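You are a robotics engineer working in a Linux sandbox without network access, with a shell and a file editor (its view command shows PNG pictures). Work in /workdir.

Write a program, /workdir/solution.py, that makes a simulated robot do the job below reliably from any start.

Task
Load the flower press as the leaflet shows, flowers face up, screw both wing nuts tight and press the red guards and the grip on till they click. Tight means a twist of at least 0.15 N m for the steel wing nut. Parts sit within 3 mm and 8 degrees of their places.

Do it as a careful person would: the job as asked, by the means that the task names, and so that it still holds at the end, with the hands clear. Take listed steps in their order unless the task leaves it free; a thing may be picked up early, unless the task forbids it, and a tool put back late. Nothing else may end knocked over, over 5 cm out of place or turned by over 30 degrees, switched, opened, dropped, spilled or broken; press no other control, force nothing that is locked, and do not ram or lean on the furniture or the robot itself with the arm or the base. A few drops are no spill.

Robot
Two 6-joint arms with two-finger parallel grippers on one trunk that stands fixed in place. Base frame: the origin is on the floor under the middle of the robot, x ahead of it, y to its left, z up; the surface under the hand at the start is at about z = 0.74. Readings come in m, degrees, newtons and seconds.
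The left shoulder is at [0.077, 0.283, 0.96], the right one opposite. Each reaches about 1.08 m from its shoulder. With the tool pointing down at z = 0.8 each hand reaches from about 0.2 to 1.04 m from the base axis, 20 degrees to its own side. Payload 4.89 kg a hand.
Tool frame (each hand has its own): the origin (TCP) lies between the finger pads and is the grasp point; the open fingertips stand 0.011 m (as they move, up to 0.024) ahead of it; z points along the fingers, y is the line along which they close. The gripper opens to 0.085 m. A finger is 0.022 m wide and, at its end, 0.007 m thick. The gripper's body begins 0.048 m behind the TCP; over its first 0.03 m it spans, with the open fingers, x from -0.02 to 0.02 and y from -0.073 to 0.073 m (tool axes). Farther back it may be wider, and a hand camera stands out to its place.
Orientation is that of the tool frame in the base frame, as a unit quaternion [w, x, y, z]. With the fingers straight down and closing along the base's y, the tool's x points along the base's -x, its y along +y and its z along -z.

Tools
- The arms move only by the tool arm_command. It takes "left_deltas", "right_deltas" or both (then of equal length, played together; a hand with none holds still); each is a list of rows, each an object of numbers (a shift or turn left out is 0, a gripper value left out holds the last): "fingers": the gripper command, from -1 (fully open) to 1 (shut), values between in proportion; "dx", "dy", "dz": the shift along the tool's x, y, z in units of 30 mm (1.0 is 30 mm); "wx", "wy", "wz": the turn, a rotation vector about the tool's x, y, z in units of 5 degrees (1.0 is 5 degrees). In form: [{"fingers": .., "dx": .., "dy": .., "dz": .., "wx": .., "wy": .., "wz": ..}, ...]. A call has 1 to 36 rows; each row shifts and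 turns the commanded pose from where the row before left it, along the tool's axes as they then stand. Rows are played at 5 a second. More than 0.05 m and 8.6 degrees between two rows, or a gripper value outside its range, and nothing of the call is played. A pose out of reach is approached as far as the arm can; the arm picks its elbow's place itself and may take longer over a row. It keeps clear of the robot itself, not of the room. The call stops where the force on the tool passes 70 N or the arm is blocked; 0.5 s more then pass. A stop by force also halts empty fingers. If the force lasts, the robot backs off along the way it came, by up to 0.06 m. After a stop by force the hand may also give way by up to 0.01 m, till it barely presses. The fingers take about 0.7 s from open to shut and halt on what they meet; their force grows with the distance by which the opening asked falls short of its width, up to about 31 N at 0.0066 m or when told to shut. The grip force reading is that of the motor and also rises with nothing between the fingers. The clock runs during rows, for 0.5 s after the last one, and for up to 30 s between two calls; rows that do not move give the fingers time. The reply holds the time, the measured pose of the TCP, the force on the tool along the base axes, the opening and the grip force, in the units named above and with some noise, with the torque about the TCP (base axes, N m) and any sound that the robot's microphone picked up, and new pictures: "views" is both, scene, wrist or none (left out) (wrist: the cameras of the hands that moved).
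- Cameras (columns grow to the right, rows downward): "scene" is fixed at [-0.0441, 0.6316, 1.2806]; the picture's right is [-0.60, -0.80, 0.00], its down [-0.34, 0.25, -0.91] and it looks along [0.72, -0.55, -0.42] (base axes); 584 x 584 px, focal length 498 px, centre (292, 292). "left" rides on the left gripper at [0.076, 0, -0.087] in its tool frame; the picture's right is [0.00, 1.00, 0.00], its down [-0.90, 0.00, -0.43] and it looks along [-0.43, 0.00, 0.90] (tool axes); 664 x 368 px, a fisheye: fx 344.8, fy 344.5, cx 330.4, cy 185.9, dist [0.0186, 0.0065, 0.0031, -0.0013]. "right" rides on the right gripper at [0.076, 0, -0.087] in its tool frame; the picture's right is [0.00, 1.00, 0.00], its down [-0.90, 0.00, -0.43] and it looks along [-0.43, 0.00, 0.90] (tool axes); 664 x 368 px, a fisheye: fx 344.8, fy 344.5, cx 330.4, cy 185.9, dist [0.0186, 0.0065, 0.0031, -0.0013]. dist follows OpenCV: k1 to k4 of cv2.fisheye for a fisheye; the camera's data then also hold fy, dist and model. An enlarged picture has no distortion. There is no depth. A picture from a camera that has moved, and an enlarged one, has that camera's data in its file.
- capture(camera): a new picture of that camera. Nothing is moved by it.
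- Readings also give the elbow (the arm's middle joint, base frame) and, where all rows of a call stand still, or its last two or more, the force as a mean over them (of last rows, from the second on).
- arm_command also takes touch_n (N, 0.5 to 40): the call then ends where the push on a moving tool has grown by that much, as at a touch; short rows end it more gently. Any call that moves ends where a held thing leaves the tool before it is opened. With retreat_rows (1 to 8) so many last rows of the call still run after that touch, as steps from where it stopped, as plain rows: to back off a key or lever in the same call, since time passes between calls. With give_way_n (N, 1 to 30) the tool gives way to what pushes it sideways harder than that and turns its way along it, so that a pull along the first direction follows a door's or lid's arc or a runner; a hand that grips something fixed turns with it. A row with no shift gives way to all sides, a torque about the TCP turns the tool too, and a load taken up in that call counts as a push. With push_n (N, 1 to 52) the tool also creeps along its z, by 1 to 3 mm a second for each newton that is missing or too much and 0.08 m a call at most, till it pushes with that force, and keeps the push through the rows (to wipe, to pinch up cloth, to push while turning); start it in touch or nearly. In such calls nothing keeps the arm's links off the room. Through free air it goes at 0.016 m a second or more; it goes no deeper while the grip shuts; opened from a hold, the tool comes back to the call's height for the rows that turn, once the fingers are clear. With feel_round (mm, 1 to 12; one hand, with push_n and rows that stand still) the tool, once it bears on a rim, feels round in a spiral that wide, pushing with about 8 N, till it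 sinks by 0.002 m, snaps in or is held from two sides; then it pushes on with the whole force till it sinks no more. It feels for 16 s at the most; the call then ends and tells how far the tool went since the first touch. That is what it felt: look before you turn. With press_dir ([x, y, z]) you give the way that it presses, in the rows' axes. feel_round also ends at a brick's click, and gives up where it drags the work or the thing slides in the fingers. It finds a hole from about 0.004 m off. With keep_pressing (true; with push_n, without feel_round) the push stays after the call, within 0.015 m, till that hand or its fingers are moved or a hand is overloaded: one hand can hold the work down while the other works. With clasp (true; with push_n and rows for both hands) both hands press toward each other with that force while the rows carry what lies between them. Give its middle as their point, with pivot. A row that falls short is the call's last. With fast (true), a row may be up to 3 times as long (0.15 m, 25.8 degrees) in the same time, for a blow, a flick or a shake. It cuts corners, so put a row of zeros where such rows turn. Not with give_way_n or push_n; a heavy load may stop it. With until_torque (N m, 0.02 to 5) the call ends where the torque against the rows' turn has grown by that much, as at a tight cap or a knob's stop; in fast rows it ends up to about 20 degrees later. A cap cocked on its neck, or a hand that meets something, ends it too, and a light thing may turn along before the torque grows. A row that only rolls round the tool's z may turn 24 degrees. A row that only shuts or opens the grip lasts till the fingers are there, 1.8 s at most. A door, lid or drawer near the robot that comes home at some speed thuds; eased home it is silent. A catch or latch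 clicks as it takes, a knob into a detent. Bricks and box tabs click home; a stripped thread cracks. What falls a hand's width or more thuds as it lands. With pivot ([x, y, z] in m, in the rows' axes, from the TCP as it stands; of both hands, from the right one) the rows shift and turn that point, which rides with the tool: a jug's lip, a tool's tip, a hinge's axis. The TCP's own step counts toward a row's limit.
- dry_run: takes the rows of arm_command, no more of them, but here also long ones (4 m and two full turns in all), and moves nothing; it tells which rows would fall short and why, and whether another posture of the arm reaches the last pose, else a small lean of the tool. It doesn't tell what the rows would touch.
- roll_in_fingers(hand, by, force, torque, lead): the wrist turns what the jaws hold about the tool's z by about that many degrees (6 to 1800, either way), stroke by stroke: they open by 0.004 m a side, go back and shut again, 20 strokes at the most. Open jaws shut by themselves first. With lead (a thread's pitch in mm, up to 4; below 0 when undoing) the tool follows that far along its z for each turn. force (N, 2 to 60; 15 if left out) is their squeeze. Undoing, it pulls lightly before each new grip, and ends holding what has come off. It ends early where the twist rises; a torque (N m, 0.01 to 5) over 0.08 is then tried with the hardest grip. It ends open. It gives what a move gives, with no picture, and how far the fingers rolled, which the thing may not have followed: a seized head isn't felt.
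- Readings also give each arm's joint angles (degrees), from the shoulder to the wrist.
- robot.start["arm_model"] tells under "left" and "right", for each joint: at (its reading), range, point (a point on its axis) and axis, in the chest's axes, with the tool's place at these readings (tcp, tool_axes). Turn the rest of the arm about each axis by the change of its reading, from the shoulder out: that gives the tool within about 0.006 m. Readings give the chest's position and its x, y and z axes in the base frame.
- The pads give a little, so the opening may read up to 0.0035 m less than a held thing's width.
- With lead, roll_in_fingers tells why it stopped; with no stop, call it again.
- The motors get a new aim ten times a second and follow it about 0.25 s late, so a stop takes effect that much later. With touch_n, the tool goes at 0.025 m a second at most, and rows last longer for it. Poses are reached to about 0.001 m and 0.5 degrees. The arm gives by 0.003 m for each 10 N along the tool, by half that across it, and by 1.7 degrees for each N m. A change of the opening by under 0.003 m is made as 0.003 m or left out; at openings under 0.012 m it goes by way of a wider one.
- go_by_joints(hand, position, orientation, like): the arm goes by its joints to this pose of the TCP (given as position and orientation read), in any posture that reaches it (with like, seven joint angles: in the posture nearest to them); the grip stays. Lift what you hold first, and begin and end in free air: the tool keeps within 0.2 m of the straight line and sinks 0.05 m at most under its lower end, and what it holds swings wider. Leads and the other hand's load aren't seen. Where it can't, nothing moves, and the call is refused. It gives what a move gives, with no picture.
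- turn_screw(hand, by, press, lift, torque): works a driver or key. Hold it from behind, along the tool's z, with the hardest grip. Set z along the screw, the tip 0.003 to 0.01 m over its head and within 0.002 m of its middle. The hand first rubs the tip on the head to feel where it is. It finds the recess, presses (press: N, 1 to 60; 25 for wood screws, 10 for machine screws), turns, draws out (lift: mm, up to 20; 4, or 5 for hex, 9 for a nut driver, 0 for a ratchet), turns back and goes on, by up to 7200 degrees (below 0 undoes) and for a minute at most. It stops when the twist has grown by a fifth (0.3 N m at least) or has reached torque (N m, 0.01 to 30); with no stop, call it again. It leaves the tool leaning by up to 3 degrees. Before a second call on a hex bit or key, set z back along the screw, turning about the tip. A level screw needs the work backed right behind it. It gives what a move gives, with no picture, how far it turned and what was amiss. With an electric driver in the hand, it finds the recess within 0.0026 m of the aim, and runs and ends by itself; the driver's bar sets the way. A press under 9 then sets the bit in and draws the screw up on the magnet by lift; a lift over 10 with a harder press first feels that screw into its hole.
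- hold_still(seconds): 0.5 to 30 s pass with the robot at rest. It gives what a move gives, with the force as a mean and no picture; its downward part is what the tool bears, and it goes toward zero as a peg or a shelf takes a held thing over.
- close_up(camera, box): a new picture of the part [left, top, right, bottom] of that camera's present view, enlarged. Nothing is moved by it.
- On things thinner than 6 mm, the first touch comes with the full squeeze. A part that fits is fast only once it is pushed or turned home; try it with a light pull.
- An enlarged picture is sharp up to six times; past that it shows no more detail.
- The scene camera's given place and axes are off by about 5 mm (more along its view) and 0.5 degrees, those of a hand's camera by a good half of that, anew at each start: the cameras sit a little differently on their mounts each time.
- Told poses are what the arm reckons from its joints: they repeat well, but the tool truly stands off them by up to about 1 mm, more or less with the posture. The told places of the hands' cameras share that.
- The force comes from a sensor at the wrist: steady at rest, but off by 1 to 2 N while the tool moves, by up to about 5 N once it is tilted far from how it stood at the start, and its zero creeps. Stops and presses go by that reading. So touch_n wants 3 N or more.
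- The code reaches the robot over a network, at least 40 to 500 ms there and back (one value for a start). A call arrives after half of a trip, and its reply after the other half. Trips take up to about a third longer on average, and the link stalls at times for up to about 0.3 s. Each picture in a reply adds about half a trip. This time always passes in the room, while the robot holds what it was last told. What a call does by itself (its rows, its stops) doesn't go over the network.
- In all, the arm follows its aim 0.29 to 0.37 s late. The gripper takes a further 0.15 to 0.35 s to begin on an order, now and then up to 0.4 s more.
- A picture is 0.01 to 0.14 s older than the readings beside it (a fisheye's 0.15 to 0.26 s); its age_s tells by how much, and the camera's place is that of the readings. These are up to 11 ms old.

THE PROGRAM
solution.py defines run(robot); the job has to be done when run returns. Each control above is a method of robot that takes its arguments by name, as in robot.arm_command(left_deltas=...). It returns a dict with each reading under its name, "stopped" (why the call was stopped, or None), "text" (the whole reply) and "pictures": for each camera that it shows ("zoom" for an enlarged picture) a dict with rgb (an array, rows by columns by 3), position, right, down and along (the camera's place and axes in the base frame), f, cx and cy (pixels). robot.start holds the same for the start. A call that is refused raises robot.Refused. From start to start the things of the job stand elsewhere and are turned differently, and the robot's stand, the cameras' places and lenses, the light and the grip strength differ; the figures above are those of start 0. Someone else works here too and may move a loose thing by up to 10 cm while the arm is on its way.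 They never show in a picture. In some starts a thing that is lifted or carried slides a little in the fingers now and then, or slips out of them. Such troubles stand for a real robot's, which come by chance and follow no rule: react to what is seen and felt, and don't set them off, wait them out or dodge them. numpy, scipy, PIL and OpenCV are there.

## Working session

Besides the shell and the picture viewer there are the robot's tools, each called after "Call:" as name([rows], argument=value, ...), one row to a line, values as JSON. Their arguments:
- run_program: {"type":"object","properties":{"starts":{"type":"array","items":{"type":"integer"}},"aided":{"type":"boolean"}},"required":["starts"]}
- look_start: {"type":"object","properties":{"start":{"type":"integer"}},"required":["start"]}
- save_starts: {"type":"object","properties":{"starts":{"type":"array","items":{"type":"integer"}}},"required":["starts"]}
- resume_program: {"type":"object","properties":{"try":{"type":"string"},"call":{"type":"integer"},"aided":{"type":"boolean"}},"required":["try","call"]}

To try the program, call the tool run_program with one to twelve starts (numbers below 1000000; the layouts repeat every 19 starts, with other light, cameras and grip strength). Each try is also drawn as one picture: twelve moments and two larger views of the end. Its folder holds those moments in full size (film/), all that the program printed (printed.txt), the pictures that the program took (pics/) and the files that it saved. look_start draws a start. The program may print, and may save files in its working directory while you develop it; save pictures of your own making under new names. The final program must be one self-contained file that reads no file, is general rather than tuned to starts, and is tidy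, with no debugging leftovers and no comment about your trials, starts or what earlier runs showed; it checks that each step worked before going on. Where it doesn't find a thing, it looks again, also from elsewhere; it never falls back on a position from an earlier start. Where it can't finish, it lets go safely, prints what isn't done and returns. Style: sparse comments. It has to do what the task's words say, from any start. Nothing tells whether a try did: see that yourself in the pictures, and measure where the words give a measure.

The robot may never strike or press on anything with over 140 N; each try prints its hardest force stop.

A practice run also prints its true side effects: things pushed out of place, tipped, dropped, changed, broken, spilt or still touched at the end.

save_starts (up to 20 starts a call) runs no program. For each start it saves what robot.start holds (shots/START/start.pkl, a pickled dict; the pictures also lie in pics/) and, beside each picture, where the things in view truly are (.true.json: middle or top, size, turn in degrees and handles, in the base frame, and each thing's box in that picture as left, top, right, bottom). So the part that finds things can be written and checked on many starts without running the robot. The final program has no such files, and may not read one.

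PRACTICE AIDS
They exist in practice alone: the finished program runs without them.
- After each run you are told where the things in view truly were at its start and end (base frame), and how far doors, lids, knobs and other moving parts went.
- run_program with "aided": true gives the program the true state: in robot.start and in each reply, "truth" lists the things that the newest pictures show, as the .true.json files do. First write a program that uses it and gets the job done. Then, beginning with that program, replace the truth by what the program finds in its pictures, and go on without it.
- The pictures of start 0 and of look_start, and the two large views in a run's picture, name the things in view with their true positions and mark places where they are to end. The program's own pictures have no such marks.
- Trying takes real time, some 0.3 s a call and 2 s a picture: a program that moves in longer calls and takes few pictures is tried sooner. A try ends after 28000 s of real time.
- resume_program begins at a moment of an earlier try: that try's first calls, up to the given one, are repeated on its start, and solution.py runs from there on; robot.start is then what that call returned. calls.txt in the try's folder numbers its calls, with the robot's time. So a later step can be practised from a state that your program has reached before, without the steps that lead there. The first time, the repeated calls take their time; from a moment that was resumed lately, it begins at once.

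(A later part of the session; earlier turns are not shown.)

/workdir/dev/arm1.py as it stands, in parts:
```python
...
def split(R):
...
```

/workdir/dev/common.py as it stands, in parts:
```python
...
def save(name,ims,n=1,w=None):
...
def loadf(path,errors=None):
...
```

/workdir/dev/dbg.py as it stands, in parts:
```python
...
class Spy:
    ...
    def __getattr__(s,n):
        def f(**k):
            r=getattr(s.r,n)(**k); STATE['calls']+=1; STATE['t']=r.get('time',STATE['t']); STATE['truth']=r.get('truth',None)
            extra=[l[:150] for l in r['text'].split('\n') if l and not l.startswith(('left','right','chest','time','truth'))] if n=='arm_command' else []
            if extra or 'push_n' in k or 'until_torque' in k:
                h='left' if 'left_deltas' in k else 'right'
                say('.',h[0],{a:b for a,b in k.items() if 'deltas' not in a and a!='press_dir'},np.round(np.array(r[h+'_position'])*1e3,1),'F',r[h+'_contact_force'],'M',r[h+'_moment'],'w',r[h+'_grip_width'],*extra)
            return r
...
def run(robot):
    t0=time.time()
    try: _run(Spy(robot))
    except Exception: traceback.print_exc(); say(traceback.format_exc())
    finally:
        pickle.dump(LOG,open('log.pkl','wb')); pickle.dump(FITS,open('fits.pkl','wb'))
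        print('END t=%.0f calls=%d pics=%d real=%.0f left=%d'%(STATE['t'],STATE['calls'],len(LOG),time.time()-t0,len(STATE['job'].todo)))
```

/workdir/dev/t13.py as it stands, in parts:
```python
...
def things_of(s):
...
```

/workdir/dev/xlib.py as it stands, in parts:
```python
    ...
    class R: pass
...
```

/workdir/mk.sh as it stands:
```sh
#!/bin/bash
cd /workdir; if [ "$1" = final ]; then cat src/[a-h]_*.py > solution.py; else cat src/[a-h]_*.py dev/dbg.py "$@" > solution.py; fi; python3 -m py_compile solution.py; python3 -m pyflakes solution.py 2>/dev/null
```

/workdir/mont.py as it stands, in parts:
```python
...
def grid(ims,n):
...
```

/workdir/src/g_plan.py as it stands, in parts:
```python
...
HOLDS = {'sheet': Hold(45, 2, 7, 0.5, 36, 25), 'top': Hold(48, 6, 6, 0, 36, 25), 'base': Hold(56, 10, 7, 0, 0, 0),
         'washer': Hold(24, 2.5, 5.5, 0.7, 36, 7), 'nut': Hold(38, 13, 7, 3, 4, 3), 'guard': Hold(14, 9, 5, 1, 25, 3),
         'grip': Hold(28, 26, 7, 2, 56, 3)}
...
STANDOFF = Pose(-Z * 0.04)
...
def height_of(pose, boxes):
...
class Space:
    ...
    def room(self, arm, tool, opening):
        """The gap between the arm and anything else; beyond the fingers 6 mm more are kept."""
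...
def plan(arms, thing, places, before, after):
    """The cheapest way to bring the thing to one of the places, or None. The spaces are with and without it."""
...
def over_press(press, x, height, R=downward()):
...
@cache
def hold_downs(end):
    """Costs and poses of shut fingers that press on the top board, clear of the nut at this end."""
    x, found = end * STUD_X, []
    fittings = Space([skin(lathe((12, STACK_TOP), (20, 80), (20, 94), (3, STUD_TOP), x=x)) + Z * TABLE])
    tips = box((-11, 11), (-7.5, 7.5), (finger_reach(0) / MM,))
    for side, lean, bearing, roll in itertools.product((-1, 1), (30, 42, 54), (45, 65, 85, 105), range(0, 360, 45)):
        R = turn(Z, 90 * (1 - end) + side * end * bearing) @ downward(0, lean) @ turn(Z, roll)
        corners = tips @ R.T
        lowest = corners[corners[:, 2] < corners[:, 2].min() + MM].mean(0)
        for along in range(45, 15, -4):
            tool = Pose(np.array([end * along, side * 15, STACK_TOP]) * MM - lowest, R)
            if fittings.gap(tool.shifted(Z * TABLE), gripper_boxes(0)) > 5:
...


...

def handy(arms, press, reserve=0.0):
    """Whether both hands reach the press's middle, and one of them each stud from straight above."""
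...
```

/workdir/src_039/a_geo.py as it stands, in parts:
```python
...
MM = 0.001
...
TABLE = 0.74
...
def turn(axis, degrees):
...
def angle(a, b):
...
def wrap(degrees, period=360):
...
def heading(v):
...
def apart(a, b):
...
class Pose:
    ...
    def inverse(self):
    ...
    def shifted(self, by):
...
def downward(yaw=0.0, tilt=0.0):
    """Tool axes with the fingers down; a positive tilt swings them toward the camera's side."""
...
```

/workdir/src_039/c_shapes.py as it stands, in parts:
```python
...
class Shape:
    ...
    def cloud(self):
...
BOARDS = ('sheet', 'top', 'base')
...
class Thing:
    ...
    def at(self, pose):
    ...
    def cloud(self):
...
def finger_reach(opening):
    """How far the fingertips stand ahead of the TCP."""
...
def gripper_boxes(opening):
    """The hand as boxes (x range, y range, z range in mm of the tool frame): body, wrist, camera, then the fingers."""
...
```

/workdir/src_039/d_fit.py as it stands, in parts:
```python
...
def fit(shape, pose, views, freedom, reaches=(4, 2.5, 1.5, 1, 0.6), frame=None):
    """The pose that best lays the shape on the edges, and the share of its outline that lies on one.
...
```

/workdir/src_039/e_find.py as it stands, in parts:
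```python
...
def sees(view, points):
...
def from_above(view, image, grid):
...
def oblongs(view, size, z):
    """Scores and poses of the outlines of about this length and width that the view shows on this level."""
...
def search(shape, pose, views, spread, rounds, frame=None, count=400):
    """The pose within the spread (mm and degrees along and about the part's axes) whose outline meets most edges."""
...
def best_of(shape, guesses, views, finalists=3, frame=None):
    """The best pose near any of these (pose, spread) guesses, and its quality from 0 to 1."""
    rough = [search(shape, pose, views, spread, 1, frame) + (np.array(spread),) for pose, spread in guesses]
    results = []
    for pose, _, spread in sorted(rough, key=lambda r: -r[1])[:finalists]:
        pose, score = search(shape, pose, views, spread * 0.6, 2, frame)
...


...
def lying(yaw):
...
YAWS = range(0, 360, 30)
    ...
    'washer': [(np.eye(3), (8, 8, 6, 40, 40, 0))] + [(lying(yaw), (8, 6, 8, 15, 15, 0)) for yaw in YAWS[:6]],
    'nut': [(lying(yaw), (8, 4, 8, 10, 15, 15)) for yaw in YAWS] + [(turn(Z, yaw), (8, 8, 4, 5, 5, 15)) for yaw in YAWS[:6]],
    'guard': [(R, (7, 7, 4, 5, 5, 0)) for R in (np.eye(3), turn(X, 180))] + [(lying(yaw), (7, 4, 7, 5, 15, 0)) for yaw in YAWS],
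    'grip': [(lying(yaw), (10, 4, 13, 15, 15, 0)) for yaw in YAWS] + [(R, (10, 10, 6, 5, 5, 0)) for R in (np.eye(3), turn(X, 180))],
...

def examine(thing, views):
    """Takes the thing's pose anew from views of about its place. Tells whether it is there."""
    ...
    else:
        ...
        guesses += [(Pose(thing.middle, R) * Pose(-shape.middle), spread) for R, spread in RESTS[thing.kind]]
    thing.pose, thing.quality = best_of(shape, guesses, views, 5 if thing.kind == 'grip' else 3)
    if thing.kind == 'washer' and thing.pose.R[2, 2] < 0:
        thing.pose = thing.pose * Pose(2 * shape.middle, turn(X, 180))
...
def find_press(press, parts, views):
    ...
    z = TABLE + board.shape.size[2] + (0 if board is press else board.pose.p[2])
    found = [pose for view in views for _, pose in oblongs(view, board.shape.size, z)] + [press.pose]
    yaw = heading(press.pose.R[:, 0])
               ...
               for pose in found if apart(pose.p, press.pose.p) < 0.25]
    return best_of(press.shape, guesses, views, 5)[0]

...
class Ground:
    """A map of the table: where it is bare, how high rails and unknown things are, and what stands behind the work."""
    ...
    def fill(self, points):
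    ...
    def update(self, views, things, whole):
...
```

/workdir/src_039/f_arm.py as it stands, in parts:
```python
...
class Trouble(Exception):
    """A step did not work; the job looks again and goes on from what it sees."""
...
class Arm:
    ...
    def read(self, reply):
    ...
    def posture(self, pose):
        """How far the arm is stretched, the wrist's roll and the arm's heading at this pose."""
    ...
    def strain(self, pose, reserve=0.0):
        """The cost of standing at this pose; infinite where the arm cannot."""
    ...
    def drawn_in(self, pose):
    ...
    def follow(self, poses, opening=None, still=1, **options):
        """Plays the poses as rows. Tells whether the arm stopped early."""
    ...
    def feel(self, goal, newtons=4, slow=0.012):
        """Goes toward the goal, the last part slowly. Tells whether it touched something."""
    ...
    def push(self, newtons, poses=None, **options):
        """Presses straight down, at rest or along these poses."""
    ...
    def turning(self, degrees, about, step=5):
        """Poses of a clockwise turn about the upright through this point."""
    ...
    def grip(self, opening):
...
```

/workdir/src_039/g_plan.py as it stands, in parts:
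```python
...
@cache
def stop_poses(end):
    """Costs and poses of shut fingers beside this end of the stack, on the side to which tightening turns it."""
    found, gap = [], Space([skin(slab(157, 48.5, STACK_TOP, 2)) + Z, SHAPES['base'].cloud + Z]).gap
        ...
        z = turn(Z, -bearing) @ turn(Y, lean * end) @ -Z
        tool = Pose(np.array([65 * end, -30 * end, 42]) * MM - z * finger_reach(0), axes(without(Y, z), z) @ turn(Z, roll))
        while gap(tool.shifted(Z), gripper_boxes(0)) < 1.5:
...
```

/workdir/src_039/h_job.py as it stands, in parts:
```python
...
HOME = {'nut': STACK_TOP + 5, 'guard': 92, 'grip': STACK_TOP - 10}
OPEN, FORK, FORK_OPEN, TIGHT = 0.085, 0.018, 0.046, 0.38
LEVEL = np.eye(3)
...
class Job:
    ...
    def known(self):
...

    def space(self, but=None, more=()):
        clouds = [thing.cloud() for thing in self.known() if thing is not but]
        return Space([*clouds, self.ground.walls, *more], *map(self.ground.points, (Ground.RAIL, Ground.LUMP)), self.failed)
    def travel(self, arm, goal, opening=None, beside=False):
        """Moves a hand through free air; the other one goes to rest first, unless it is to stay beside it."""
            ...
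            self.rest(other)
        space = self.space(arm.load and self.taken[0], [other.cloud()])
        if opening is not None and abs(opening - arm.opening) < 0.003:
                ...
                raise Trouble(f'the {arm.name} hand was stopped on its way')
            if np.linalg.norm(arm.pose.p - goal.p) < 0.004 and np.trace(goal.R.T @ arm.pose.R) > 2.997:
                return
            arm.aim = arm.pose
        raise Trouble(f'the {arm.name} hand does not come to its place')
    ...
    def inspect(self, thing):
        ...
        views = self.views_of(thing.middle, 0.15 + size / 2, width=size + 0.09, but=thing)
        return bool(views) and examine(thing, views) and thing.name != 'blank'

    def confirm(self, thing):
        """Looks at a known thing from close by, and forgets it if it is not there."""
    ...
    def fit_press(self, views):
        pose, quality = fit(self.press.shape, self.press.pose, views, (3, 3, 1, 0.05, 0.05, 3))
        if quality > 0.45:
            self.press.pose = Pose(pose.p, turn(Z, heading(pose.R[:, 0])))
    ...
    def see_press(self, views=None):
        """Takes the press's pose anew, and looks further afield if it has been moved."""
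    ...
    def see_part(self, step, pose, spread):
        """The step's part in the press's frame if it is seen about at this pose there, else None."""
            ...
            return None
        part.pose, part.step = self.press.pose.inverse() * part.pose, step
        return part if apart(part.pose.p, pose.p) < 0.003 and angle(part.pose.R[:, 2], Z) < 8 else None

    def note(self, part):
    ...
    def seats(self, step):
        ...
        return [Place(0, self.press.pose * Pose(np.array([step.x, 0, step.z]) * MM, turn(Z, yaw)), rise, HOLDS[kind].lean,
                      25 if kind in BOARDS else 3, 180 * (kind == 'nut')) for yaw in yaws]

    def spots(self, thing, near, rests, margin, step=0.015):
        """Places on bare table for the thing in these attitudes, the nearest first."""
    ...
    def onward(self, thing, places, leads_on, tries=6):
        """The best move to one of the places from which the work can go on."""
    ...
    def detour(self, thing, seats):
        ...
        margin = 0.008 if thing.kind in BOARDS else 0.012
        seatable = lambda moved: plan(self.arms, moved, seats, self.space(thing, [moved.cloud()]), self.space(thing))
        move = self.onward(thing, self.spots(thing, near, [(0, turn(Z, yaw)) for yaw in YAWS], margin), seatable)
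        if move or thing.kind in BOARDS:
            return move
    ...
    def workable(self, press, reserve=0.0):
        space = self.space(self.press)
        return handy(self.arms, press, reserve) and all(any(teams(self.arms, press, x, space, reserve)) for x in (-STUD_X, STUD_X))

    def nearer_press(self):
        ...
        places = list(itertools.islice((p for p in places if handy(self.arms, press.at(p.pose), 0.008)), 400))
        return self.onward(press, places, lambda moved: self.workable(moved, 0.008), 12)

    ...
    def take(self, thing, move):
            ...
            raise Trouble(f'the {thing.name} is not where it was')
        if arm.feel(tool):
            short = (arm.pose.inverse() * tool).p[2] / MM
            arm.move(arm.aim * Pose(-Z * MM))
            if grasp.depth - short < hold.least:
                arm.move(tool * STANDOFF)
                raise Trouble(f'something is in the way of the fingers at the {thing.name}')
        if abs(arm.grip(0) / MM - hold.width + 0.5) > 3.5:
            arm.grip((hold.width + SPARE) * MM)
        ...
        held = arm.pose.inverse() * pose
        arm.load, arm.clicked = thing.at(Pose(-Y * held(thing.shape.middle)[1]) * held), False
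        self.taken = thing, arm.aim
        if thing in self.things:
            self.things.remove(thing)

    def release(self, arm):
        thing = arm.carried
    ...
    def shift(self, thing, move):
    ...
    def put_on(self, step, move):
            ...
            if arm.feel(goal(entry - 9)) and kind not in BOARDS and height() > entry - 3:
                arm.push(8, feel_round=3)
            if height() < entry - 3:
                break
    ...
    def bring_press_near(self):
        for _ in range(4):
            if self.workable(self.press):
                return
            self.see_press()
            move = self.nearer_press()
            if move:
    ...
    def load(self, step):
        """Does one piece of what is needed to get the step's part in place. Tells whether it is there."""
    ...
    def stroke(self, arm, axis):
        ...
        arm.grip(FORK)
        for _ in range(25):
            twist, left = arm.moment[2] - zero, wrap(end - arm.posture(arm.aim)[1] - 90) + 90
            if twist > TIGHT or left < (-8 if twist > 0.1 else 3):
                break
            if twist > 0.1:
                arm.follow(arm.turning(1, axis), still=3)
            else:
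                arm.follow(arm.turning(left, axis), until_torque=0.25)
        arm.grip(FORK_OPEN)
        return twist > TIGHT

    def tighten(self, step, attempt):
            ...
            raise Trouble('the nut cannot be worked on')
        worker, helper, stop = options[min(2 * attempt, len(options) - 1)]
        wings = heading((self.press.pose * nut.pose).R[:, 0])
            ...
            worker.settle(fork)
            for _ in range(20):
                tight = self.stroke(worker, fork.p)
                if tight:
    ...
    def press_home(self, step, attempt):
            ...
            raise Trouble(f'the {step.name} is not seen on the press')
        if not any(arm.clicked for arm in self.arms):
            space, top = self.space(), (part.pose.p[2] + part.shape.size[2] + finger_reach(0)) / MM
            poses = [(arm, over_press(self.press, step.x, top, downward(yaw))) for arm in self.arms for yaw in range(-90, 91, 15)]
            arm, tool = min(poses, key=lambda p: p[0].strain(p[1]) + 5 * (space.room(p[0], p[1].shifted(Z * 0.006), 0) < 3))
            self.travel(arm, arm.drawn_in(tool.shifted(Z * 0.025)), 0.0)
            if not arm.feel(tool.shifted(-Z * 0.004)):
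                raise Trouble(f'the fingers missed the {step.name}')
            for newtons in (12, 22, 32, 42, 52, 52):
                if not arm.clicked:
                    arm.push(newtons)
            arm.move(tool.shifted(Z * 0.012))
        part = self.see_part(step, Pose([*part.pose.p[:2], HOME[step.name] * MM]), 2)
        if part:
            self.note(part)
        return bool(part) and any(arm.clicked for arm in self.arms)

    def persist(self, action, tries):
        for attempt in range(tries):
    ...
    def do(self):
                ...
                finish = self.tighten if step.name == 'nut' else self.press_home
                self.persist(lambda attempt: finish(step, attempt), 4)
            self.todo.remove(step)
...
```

```bash
cd /workdir; python3 - <<'E'
import re
old=open('src_039/g_plan.py').read(); new=open('src/g_plan.py').read()
a=old[old.index('@cache\ndef stop_poses'):old.index('def handy')]
new=new[:new.index('@cache\ndef hold_downs')]+a+new[new.index('def handy'):]
new=new.replace("np.array([65 * end, -30 * end, 42])","np.array([65 * end, -30 * end, 48])")
open('src/g_plan.py','w').write(new)

def sub(path,pairs):
    s=open(path).read()
    for a,b in pairs:
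        assert s.count(a)==1,(a,s.count(a))
        s=s.replace(a,b)
    open(path,'w').write(s)

sub('src/e_find.py',[
('''    """The best pose near any of these (pose, spread) guesses, and its quality from 0 to 1."""
    rough = [search(shape, pose, views, spread, 1, frame) + (np.array(spread),) for pose, spread in guesses]
    results = []
    for pose, _, spread in sorted(rough, key=lambda r: -r[1])[:finalists]:''',
'''    """The best pose near any of these (pose, spread) guesses, and its quality from 0 to 1. The first is always tried."""
    rough = [search(shape, pose, views, spread, 1, frame) + (np.array(spread),) for pose, spread in guesses]
    results = []
    for pose, _, spread in rough[:1] + sorted(rough[1:], key=lambda r: -r[1])[:finalists - 1]:'''),
('''def examine(thing, views):''','''def examine(thing, views, finalists=4):'''),
('''best_of(shape, guesses, views, 5 if thing.kind == 'grip' else 3)
''','''best_of(shape, guesses, views, finalists + 2 * (thing.kind == 'grip'))
    thing.pose = thing.pose.shifted(Z * max(0, TABLE - thing.pose(shape.points)[:, 2].min()))
'''),
('''found = [pose for view in views for _, pose in oblongs(view, board.shape.size, z)] + [press.pose]''',
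 '''found = [press.pose] + [pose for view in views for _, pose in oblongs(view, board.shape.size, z)]'''),
('''    return best_of(press.shape, guesses, views, 5)[0]''','''    return best_of(press.shape, guesses, views, 6)[0]'''),
('''    'guard': [(R, (7, 7, 4, 5, 5, 0))''','''    'guard': [(R, (7, 7, 3, 2, 2, 0))'''),
("""'nut': [(lying(yaw), (8, 4, 8, 10, 15, 15)) for yaw in YAWS]""","""'nut': [(lying(yaw) @ turn(X, 8), (8, 4, 8, 20, 15, 15)) for yaw in YAWS]"""),
])

sub('src/h_job.py',[
("OPEN, FORK, FORK_OPEN, TIGHT = 0.085, 0.018, 0.046, 0.38","OPEN, FORK, FORK_OPEN, TIGHT = 0.085, 0.018, 0.046, 0.29"),
('''np.trace(goal.R.T @ arm.pose.R) > 2.997:
                return''','''np.trace(goal.R.T @ arm.pose.R) > 2.997:
                arm.aim = arm.aim.shifted(0.4 * (arm.pose.p - arm.aim.p))
                return'''),
("examine(thing, views) and thing.name != 'blank'","examine(thing, views, 7) and thing.name != 'blank'"),
('''        pose, quality = fit(self.press.shape, self.press.pose, views, (3, 3, 1, 0.05, 0.05, 3))
''','''        first = Pose([*self.press.pose.p[:2], TABLE], turn(Z, heading(self.press.pose.R[:, 0])))
        pose, quality = fit(self.press.shape, first, views, (3, 3, 0.5, 0.05, 0.05, 3))
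'''),
('''        part.pose, part.step = self.press.pose.inverse() * part.pose, step
        return part if apart(part.pose.p, pose.p) < 0.003 and angle(part.pose.R[:, 2], Z) < 8 else None
''','''        seen = self.press.pose.inverse() * part.pose
        if apart(seen.p, pose.p) > 0.003 or angle(seen.R[:, 2], Z) > 8:
            return None
        height = step.z * MM if part.kind in BOARDS else seen.p[2]
        part.pose, part.step = Pose([*seen.p[:2], height], turn(Z, heading(seen.R[:, 0]))), step
        return part
'''),
('''                      25 if kind in BOARDS else 3, 180''','''                      HOLDS[kind].drop, 180'''),
('''        seatable = lambda moved: plan(self.arms, moved, seats, self.space(thing, [moved.cloud()]), self.space(thing))
        move = self.onward(thing, self.spots(thing, near, [(0, turn(Z, yaw)) for yaw in YAWS], margin), seatable)
''','''        up = thing.pose.R[2]
        if thing.kind == 'grip':
            attitude = lying(0)
        else:
            # What is let go within 30 degrees of upright rights itself.
            attitude = turn(np.cross(up, Z), np.clip(angle(up, Z) - 78, 0, 30))

        def seatable(moved):
            if thing.kind != 'grip':
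                moved = moved.at(Pose([*moved.pose.p[:2], TABLE], moved.pose.R @ attitude.T))
            return plan(self.arms, moved, seats, self.space(thing, [moved.cloud()]), self.space(thing))

        move = self.onward(thing, self.spots(thing, near, [(0, turn(Z, yaw) @ attitude) for yaw in YAWS], margin), seatable)
'''),
('''        if arm.feel(tool):
            short = (arm.pose.inverse() * tool).p[2] / MM
            arm.move(arm.aim * Pose(-Z * MM))
            if grasp.depth - short < hold.least:
                arm.move(tool * STANDOFF)
                raise Trouble(f'something is in the way of the fingers at the {thing.name}')
''','''        if not arm.feel(tool):
            low = height_of(tool, gripper_boxes(arm.opening)) < 2
            further = 0.003 if low else arm.pose.p[2] - tool.p[2]
            if further > 0.7 * MM:
                arm.feel(arm.aim.shifted(-Z * further))
        if grasp.depth - (arm.pose.inverse() * tool).p[2] / MM < hold.least:
            arm.move(tool * STANDOFF)
            raise Trouble(f'something is in the way of the fingers at the {thing.name}')
'''),
('''        arm.load, arm.clicked = thing.at(Pose(-Y * held(thing.shape.middle)[1]) * held), False
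        self.taken = thing, arm.aim
''','''        arm.load = thing.at(Pose(-Y * held(thing.shape.middle)[1]) * held)
        self.taken = thing, arm.aim
        self.forget_clicks()
'''),
('''    def release(self, arm):''','''    def forget_clicks(self):
        for arm in self.arms:
            arm.clicked = False

    def release(self, arm):'''),
('''                arm.push(8, feel_round=3)
''','''                arm.push(6)
                if height() > entry - 3:
                    arm.push(8, feel_round=3)
'''),
('''        for _ in range(25):
            twist, left = arm.moment[2] - zero, wrap(end - arm.posture(arm.aim)[1] - 90) + 90
            if twist > TIGHT or left < (-8 if twist > 0.1 else 3):
                break
            if twist > 0.1:
                arm.follow(arm.turning(1, axis), still=3)
            else:
                arm.follow(arm.turning(left, axis), until_torque=0.25)
        arm.grip(FORK_OPEN)
        return twist > TIGHT
''','''        twist = 0
        for _ in range(4):
            left = wrap(end - arm.posture(arm.aim)[1] - 90) + 90
            stopped = arm.follow(arm.turning(max(left, 5), axis, 5.2), until_torque=max(0.1, 0.25 - max(0, twist)))
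            twist = arm.moment[2] - zero
            if twist > TIGHT or not stopped:
                arm.grip(FORK_OPEN)
                return twist > TIGHT
            if arm.opening > FORK + 0.004 or 'left the tool' in arm.reply['stopped']:
                break
        raise Trouble('the fingers slip on the nut')
'''),
("options[min(2 * attempt, len(options) - 1)]","options[attempt % len(options)]"),
("            for _ in range(20):\n                tight","            for _ in range(15):\n                tight"),
('''        if not any(arm.clicked for arm in self.arms):
            space, top = self.space(), (part.pose.p[2] + part.shape.size[2] + finger_reach(0)) / MM
            poses = [(arm, over_press(self.press, step.x, top, downward(yaw))) for arm in self.arms for yaw in range(-90, 91, 15)]
            arm, tool = min(poses, key=lambda p: p[0].strain(p[1]) + 5 * (space.room(p[0], p[1].shifted(Z * 0.006), 0) < 3))
            self.travel(arm, arm.drawn_in(tool.shifted(Z * 0.025)), 0.0)
            if not arm.feel(tool.shifted(-Z * 0.004)):
                raise Trouble(f'the fingers missed the {step.name}')
            for newtons in (12, 22, 32, 42, 52, 52):
                if not arm.clicked:
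                    arm.push(newtons)
            arm.move(tool.shifted(Z * 0.012))
        part = self.see_part(step, Pose([*part.pose.p[:2], HOME[step.name] * MM]), 2)
        if part:
            self.note(part)
        return bool(part) and any(arm.clicked for arm in self.arms)
''','''        space, top = self.space(), (part.pose.p[2] + part.shape.size[2] + finger_reach(0)) / MM
        poses = [(arm, over_press(self.press, step.x, top, downward(yaw))) for arm in self.arms for yaw in range(-90, 91, 15)]
        arm, tool = min(poses, key=lambda p: p[0].strain(p[1]) + 5 * (space.room(p[0], p[1].shifted(Z * 0.006), 0) < 3))
        clicked = lambda: any(arm.clicked for arm in self.arms)
        self.travel(arm, arm.drawn_in(tool.shifted(Z * 0.025)), 0.0)
        if not arm.feel(tool.shifted(-Z * 0.005)):
            raise Trouble(f'the fingers missed the {step.name}')
        for newtons in (12, 22, 32, 42, 52, 52):
            if newtons <= 22 or not clicked():
                arm.push(newtons)
        arm.move(tool.shifted(Z * 0.012))
        part = self.see_part(step, Pose([*part.pose.p[:2], HOME[step.name] * MM]), 2)
        if part:
            self.note(part)
        return bool(part) and clicked()
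'''),
("lambda attempt: finish(step, attempt), 4)","lambda attempt: finish(step, attempt), 6)"),
])
s=open('dev/dbg.py').read()
s=s.replace("            if extra or 'push_n'","            STATE['snaps']=STATE.get('snaps',0)+sum('snap' in l or 'click' in l for l in r['text'].split('\\n') if l.startswith('heard'))\n            if extra or 'push_n'")
s=s.replace("left=%d'%(STATE['t']","left=%d snaps=%d'%(STATE['t']").replace("len(STATE['job'].todo)))","len(STATE['job'].todo),STATE.get('snaps',0)))")
open('dev/dbg.py','w').write(s)
E
./mk.sh; export OMP_NUM_THREADS=1; time python3 dev/t14.py 2>&1 | cut -c1-420
```

```text
1 13s [bas l2.2/10>10 14mm 0deg] div:l1.5/10>10 top:r1.2/8>10 was:l1.4/7>35 was:l1.3/30>10 [r1.6/35>43] [r1.5/35>43] gri:r1.6/35>55
0 16s pin:r2.0/0>0 yel:r1.4/0>0 div:l1.3/0>0 blu:r1.6/0>0 pur:r1.4/0>0 was:l1.4/28>10 [l4.1/35>43] [l1.8/35>43] gri:l1.6/35>55
2 14s [bas l3.3/20>20 81mm 0deg] div:l1.4/15>0 div:l2.6/24>10 was:l1.5/18>10 [r2.4/35>43] [r2.4/35>43] nut:l1.7/10>2 gri:r1.9/37>55
3 16s yel:r1.3/0>0 div:l1.9/15>0 [l2.8/35>43] [l0.5/10>22] nut:l1.3/0>0 [r1.9/35>43] gri:r1.7/37>55
4 14s [bas l4.7/20>20 63mm 60deg] div:l1.3/0>0 yel:r1.4/0>0 div:l1.8/15>0 was:l1.5/10>10 [r2.7/35>43] nut:l2.7/10>2 [r1.6/35>43] gri:l1.9/35>55
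5 15s [bas r3.4/20>20 54mm 15deg] yel:r2.2/0>0 div:l1.3/0>0 pur:r1.9/14>0 div:l2.9/0>0 was-none [r2.6/35>43] [r2.5/35>43] gri:l1.9/37>55
6 16s div:l1.8/10>10 div:l1.4/0>0 div:l1.4/0>0 pur:r1.9/16>0 top:l2.7/35>35 [r1.6/35>43] [r1.7/35>43] gri:r1.9/37>55
7 14s [bas l3.5/20>20 45mm -15deg] pin:r1.5/10>10 yel:r1.5/0>0 pur:r2.7/13>13 div:l3.0/0>16d16 [r2.4/35>43] [r2.1/35>43] nut:l1.7/10>2 gri:r2.3/35>55
8 15s [top r4.3/0>0 181mm 87deg] pur:r1.3/0>0 [r2.0/35>43] [r2.1/35>43] gri:r2.0/35>55
9 18s [bas l2.9/20>20 45mm 15deg] pin:r1.6/0>0 div:l1.4/0>0 yel:r1.7/0>0 blu:r1.3/5>10 pur:r1.4/5>10 top:r1.3/0>0 [l1.8/35>43] [l1.9/35>43] [l1.2/10>10] gri:r2.2/37>55
10 12s [bas r6.1/45>45 100mm -30deg] yel:l3.7/10>10d14 pur:r2.0/18>0 div:l1.6/10>10 [r2.4/35>43] [r1.6/35>43] gri:l1.8/35>55
11 18s pur:r2.3/12>12 [r2.3/35>43] [r0.6/0>12] [r2.2/35>43] gri:l1.8/35>55
12 23s div:r1.5/0>0 div:l1.9/10>10 div:l2.0/10>10 div:l2.0/14>10 was:r1.3/0>0 was-none [l2.1/35>43] [r2.4/35>43] gri:r1.8/35>55
13 13s [bas l2.5/10>10 20mm 0deg] top:l2.1/25>10 [l2.8/20>20] [l1.8/35>43] [r2.0/35>43] nut:l1.4/10>2 gri:r1.8/35>55
14 17s div:l1.2/0>0 was:l1.2/10>10 [r1.6/35>43] [r1.4/35>43] gri:l1.7/37>55
15 14s div:l1.3/0>0 [l1.0/0>0] [r1.6/35>43] [r2.0/35>43] gri:r1.9/35>55
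16 20s [top r3.0/0>0 106mm -31deg] yel:r1.3/0>0 div:l1.6/0>0d10 div:l1.4/0>0 div:l2.1/7>7 [r2.1/35>43] [r1.7/35>43] gua-none gri-none
17 23s [bas r5.1/20>20 198mm 0deg] div:l2.5/0>0 div:l1.9/5>10 div:l2.3/10>10 div:l4.1/20>20 div:l4.3/10>10 top:r1.3/15>20 [l1.6/0>0] was:l1.4/0>0 [r0.3/0>0] TROUBLE there is no way to move the nut 
   spots 252 [ 808.75 -123.57  747.2 ] yaw -67.04 z [-0.92 -0.39  0.  ] [('base', array([ 750., -187.,  748.]))] 
    r10+1:0,0,6,136 r20+1:0,0,17,129 r0+1:-3.5,0,2,137 l10+1:-6,0,0,136 l20+1:-6,0,0,129 l35+1:-6,0,0,108 l45+1:-6,0,0,87 l55+1:-6,0,0,48
18 13s div:l1.3/0>0 [l2.2/35>43] [r2.0/35>43] [l0.6/0>1] gri:l1.7/35>55
real	2m47.881s
user	5m19.997s
sys	0m1.537s
```

```bash
cd /workdir; cat dev/t13.py | head -40; ls shots | head -30; ls shots/17/pics
```

```text
exec(open('/workdir/dev/common.py').read())
cv2.setNumThreads(1); np.set_printoptions(precision=2,suppress=True,linewidth=200)
O=pickle.load(open('data/all.pkl','rb'))
NEED={'divider':5,'washer':2,'nut':2,'guard':2,'blank':0}
def things_of(s):
    out,err=O[s]; T=[]
    for o in sorted(out,key=lambda o:-o['q']):
        if sum(t.name==o['name'] for t in T)<NEED.get(o['name'],1): T.append(Thing(o['kind'],Pose(o['p'],o['R']),o['name'],o['q']))
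    return T,err
if __name__=='__main__':
  ims=[]
  for s in map(int,sys.argv[1:]):
    T,err=things_of(s); V=[v for v in loadf(f'data/{s}.pkl',err) if v.tag=='survey']
    g=Ground(); t0=time.time(); g.update(V,T); print(s,time.time()-t0,len(g.walls))
    acc=np.zeros(g.grid.shape,float); n=np.zeros(g.grid.shape[:2])+1e-6
    for v in V:
        m=sees(v,g.grid); acc+=from_above(v,v.rgb,g.grid)*m[...,None]; n+=m
    im=(acc/n[...,None]).astype(np.uint8); im2=im.copy()
    im2[g.rough]=(255,0,255); im2[~g.inside]//=2
    for w in g.walls:
        c=g.cells(w).astype(int); im2[c[1],c[0]]=(0,min(255,int((w[2]-.74)*1000)),255)
    ims+=[i.transpose(1,0,2)[::-1,::-1][60:350] for i in (im,im2)]
  save('ground',ims,4)
0
1
10
11
12
13
14
15
16
17
18
2
3
4
5
6
7
8
9
000_left.json
000_left.png
000_left.true.json
000_right.json
000_right.png
000_right.true.json
000_scene.json
000_scene.png
000_scene.true.json
```

```bash
cd /workdir; cat > dev/t17.py <<'E'
exec(open('/workdir/dev/t13.py').read().split("if __name__")[0])
ims=[]
for s in map(int,sys.argv[1:]):
    T,err=things_of(s); V=[v for v in loadf(f'data/{s}.pkl',err) if v.tag=='survey']
    g=Ground(); g.update(V,T,True)
    acc=np.zeros(g.grid.shape,float); n=np.zeros(g.grid.shape[:2])+1e-6
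    for v in V:
        m=sees(v,g.grid); acc+=from_above(v,v.rgb,g.grid)*m[...,None]; n+=m
    im=(acc/n[...,None]).astype(np.uint8); im2=im.copy()
    im2[g.height==g.RAIL]=(255,0,255); im2[g.height==g.LUMP]=(0,0,255); im2[~g.inside]//=2
    for t in T: im2[g.fill(t.cloud())]=(0,255,0) if t.kind!='base' else (255,0,0)
    ims+=[cv2.resize(i.transpose(1,0,2)[::-1,::-1][100:350],None,fx=1.5,fy=1.5) for i in (im,im2)]
save('ground',ims,2)
E
OMP_NUM_THREADS=1 python3 dev/t17.py 17 10
```

```text
(no output)
```

View /workdir/pics/ground.png

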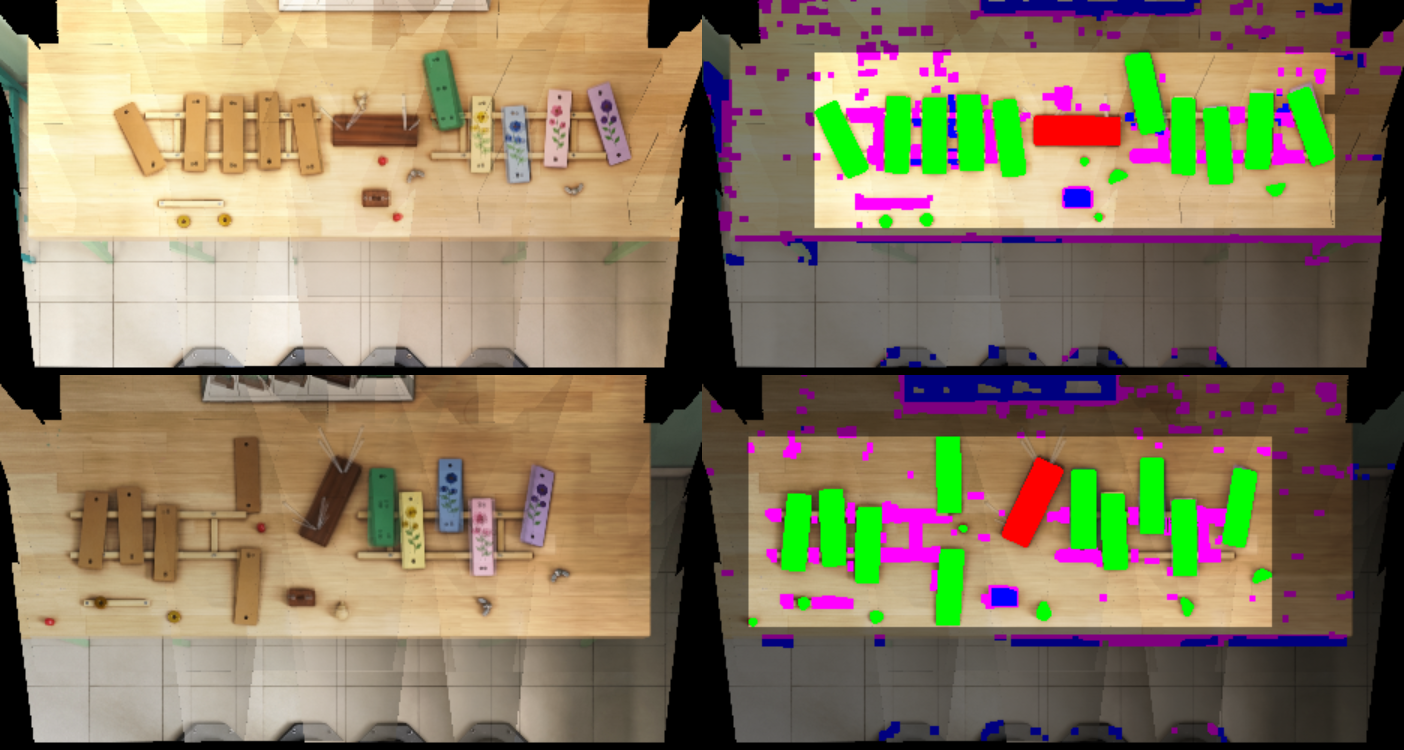

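```bash
cd /workdir; cat > dev/sub.py <<'E'
def sub(path,pairs):
    s=open(path).read()
    for a,b in pairs:
        assert s.count(a)==1,(a,s.count(a))
        s=s.replace(a,b)
    open(path,'w').write(s)
def between(path,a,b,new):
    s=open(path).read(); i=s.index(a); j=s.index(b,i+1)
    open(path,'w').write(s[:i]+new+s[j:])
E
python3 - <<'E'
exec(open('dev/sub.py').read())
between('src/h_job.py','    def nearer_press(self):','    # ------------------------------------------------------------ handling','''    def in_the_way(self, press, gap=0.033):
        """The small things that would lie this close to the press."""
        return [thing for thing in self.things if thing.kind not in BOARDS and
                (np.abs(press.pose.inverse()(thing.middle)) < press.shape.size / 2 + gap)[:2].all()]

    def nearer_press(self, clear_of=None):
        """A move that brings the press within easy reach, once small things are out of its way."""
        press, yaw, job = self.press, heading(self.press.pose.R[:, 0]), copy.copy(self)
        job.things = [thing for thing in self.things if thing.kind in BOARDS]
        places = job.spots(press, press.pose.p, [(abs(d) / 40, turn(Z, yaw + d)) for d in range(-90, 91, 15)], 0.005, 0.01)
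        places = (place._replace(cost=place.cost + len(self.in_the_way(there))) for place in places for there in [press.at(place.pose)]
                  if handy(self.arms, there, 0.008) and clear_of not in self.in_the_way(there, 0.06))
        places = sorted(itertools.islice(places, 400), key=lambda place: place.cost)
        return job.onward(press, places, lambda moved: job.workable(moved, 0.008), 12)

    def move_press(self, clear_of=None):
        """Moves the press, or first something that is in its way."""
        self.see_press()
        move = self.nearer_press(clear_of)
        if move and self.in_the_way(self.press.at(move.place.pose)):
            return self.clear_round(self.press.at(move.place.pose))
        move = move and self.plan(self.press, [move.place])
        if not move:
            return self.clear_round(self.press)
        self.shift(self.press, move)
        self.see_press()

    def clear_round(self, thing):
        """Sets aside one of the things that lie next to this one."""
        points = thing.cloud()[::3]
        gap = lambda other: 0 if other in self.in_the_way(thing) else cdist(points, other.cloud()).min()
        for other in sorted((other for other in self.things if other is not thing and gap(other) < 0.06), key=gap):
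            if not self.confirm(other):
                return
            rests = [(0, turn(Z, yaw) @ (other.pose.R if other.kind in HOME else LEVEL)) for yaw in YAWS]
            keep_off = np.vstack([points, self.press.cloud()[::3]])
            places = (place for place in self.spots(other, other.middle, rests, 0.008)
                      if cdist(place.pose(other.shape.points[::5]), keep_off).min() > 0.06)
            move = self.plan(other, list(itertools.islice(places, 400)))
            if move:
                return self.shift(other, move)
        if thing not in self.in_the_way(self.press, 0.06):
            raise Trouble(f'there is no way to move the {thing.name}')
        self.move_press(thing)

''')
between('src/h_job.py','    def bring_press_near(self):','    def load(self, step):','''    def bring_press_near(self):
        for _ in range(5):
            if not self.workable(self.press):
                self.move_press()

''')
E
sed -i 's/for _ in range(5):\n            if not self.workable/XX/' src/h_job.py
python3 - <<'E'
exec(open('/workdir/dev/sub.py').read())
sub('/workdir/src/h_job.py',[('''            if not self.workable(self.press):
                self.move_press()
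''','''            if self.workable(self.press):
                return
            self.move_press()
''')])
E
./mk.sh; export OMP_NUM_THREADS=1; time python3 dev/t14.py 2>&1 | cut -c1-420
```

```text
1 14s [bas l2.2/10>10 14mm 0deg] div:l1.5/10>10 top:r1.2/8>10 was:l1.4/7>35 was:l1.3/30>10 [r1.6/35>43] [r1.5/35>43] gri:r1.6/35>55
0 16s pin:r2.0/0>0 yel:r1.4/0>0 div:l1.3/0>0 blu:r1.6/0>0 pur:r1.4/0>0 was:l1.4/28>10 [l4.1/35>43] [l1.8/35>43] gri:l1.6/35>55
2 15s [bas l3.3/20>20 81mm 0deg] div:l1.4/15>0 div:l2.6/24>10 was:l1.5/18>10 [r2.4/35>43] [r2.4/35>43] nut:l1.7/10>2 gri:r1.9/37>55
3 17s yel:r1.3/0>0 div:l1.9/15>0 [l2.8/35>43] [l0.5/10>22] nut:l1.3/0>0 [r1.9/35>43] gri:r1.7/37>55
5 18s [l1.4/0>0] [bas r3.4/20>20 54mm 15deg] yel:r2.2/0>0 div:l1.3/0>0 pur:r1.9/14>0 div:l2.9/0>0 was-none [r2.6/35>43] [r2.5/35>43] gri:l1.9/37>55
4 22s [r1.0/0>0] [bas l3.7/20>20 45mm -30deg] div:l1.5/0>0 div:l1.4/0>0 yel:r1.3/0>0 div:l1.9/10>10 div:l1.3/0>0 div:l2.3/15>0 was:l1.4/0>0 [r1.9/35>43] [r1.6/35>43] gri:l1.9/35>55
7 15s [bas l3.5/20>20 45mm -15deg] pin:r1.5/10>10 yel:r1.5/0>0 pur:r2.7/13>13 div:l3.0/0>16d16 [r2.4/35>43] [r2.1/35>43] nut:l1.7/10>2 gri:r2.3/35>55
6 18s div:l1.8/10>10 div:l1.4/0>0 div:l1.4/0>0 pur:r1.9/16>0 top:l2.7/35>35 [r1.6/35>43] [r1.7/35>43] gri:r1.9/37>55
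8 16s [top r4.7/0>0 192mm 87deg] pur:r1.3/0>0 [r2.0/35>43] [r2.1/35>43] gri:r2.0/35>55
9 18s [bas l2.4/20>20 20mm 15deg] pin:r2.2/10>10 div:l1.4/0>0 yel:l1.9/0>0 blu:r1.8/5>10 pur:r1.9/5>10 [l1.8/35>43] [l1.8/35>43] [l1.4/0>0] gri:l2.0/35>55
10 15s [r1.1/0>0] [bas r6.1/45>45 100mm -30deg] yel:l3.7/10>10d14 pur:r2.0/18>0 div:l1.6/10>10 [r2.4/35>43] nut:l1.2/10>2 [r1.6/35>43] gri:r1.8/35>55
11 19s pur:r2.3/12>12 [r2.3/35>43] [r0.6/0>12] [r2.2/35>43] gri:l1.8/35>55
13 14s [bas l2.5/10>10 20mm 0deg] top:l2.1/25>10 [l2.8/20>20] [l1.8/35>43] [r2.0/35>43] nut:l1.4/10>2 gri:r1.8/35>55
12 23s div:r1.5/0>0 div:l1.9/10>10 div:l2.0/10>10 div:l2.0/14>10 was:r1.3/0>0 was-none [l2.1/35>43] [r2.4/35>43] gri:r1.8/35>55
15 13s div:l1.3/0>0 [l1.0/0>0] [r1.6/35>43] [r2.0/35>43] gri:r1.9/35>55
14 16s div:l1.2/0>0 was:l1.2/10>10 [r1.6/35>43] [r1.4/35>43] gri:l1.7/37>55
16 22s [top r4.5/0>0 225mm 89deg] yel:r1.3/0>0 div:l1.6/0>0d10 div:l1.4/0>0 div:l2.1/7>7 [r2.1/35>43] [r1.7/35>43] gua-none gri-none
17 22s [r1.0/0>0] [bas r3.4/20>20 30mm -15deg] div:l2.4/10>10d11 pin:r1.5/0>0 div:l1.5/5>10 yel:r1.5/0>0 div:l1.9/10>10 div:l3.7/20>20 pur:r1.5/7>0 div:l4.0/10>10 top:r1.4/15>20 was:l2.3/20>20 [r3.7/35>43] [r2.1/35>43] gri-none
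18 14s div:l1.3/0>0 [l2.2/35>43] [r2.0/35>43] [l0.6/0>1] gri:l1.7/35>55
real	3m2.028s
user	5m45.579s
sys	0m1.237s
```

```bash
cd /workdir; python3 - <<'E'
exec(open('/workdir/dev/sub.py').read())
sub('/workdir/src/h_job.py',[
('''    def space(self, but=None, more=()):
        clouds = [thing.cloud() for thing in self.known() if thing is not but]''','''    def space(self, *but, more=()):
        clouds = [thing.cloud() for thing in self.known() if thing not in but]'''),
("self.space(arm.load and self.taken[0], [other.cloud()])","self.space(arm.load and self.taken[0], more=[other.cloud()])"),
("self.space(thing, [moved.cloud()])","self.space(thing, more=[moved.cloud()])"),
('''        space = self.space(self.press)
        return handy''','''        space = self.space(self.press, *self.boards())
        return handy'''),
("        job.things = [thing for thing in self.things if thing.kind in BOARDS]\n","        job.things = self.boards()\n"),
('''    def space(self, *but''','''    def boards(self):
        return [thing for thing in self.things if thing.kind in BOARDS]

    def space(self, *but'''),
("job.workable(moved, 0.008), 12)","self.workable(moved, 0.008), 12)"),
])
E
./mk.sh; export OMP_NUM_THREADS=1; time python3 dev/t14.py 1 2 4 5 7 8 9 10 13 16 17 2>&1 | cut -c1-420
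```

```text
1 14s [r1.6/35>43] [r1.5/35>43] gri:r1.6/35>55
2 17s [r2.4/35>43] nut:l1.7/10>2 gri:r1.9/37>55
5 19s [r2.6/35>43] [r2.5/35>43] gri:l1.9/37>55
4 23s [r1.9/35>43] [r1.6/35>43] gri:l1.9/35>55
7 16s [r2.1/35>43] nut:l1.7/10>2 gri:r2.3/35>55
8 16s [r2.0/35>43] [r2.1/35>43] gri:r2.0/35>55
10 16s nut:l1.2/10>2 [r1.6/35>43] gri:r1.8/35>55
9 19s [l1.8/35>43] [l1.4/0>0] gri:l2.0/35>55
13 14s [r2.0/35>43] nut:l1.4/10>2 gri:r1.8/35>55
16 22s [r1.7/35>43] gua-none gri-none
17 22s [r3.7/35>43] [r2.1/35>43] gri-none
real	1m52.839s
user	3m28.381s
sys	0m0.942s
```

```bash
cd /workdir; rm -rf src_043; cp -r src src_043
```

```text
(no output)
```

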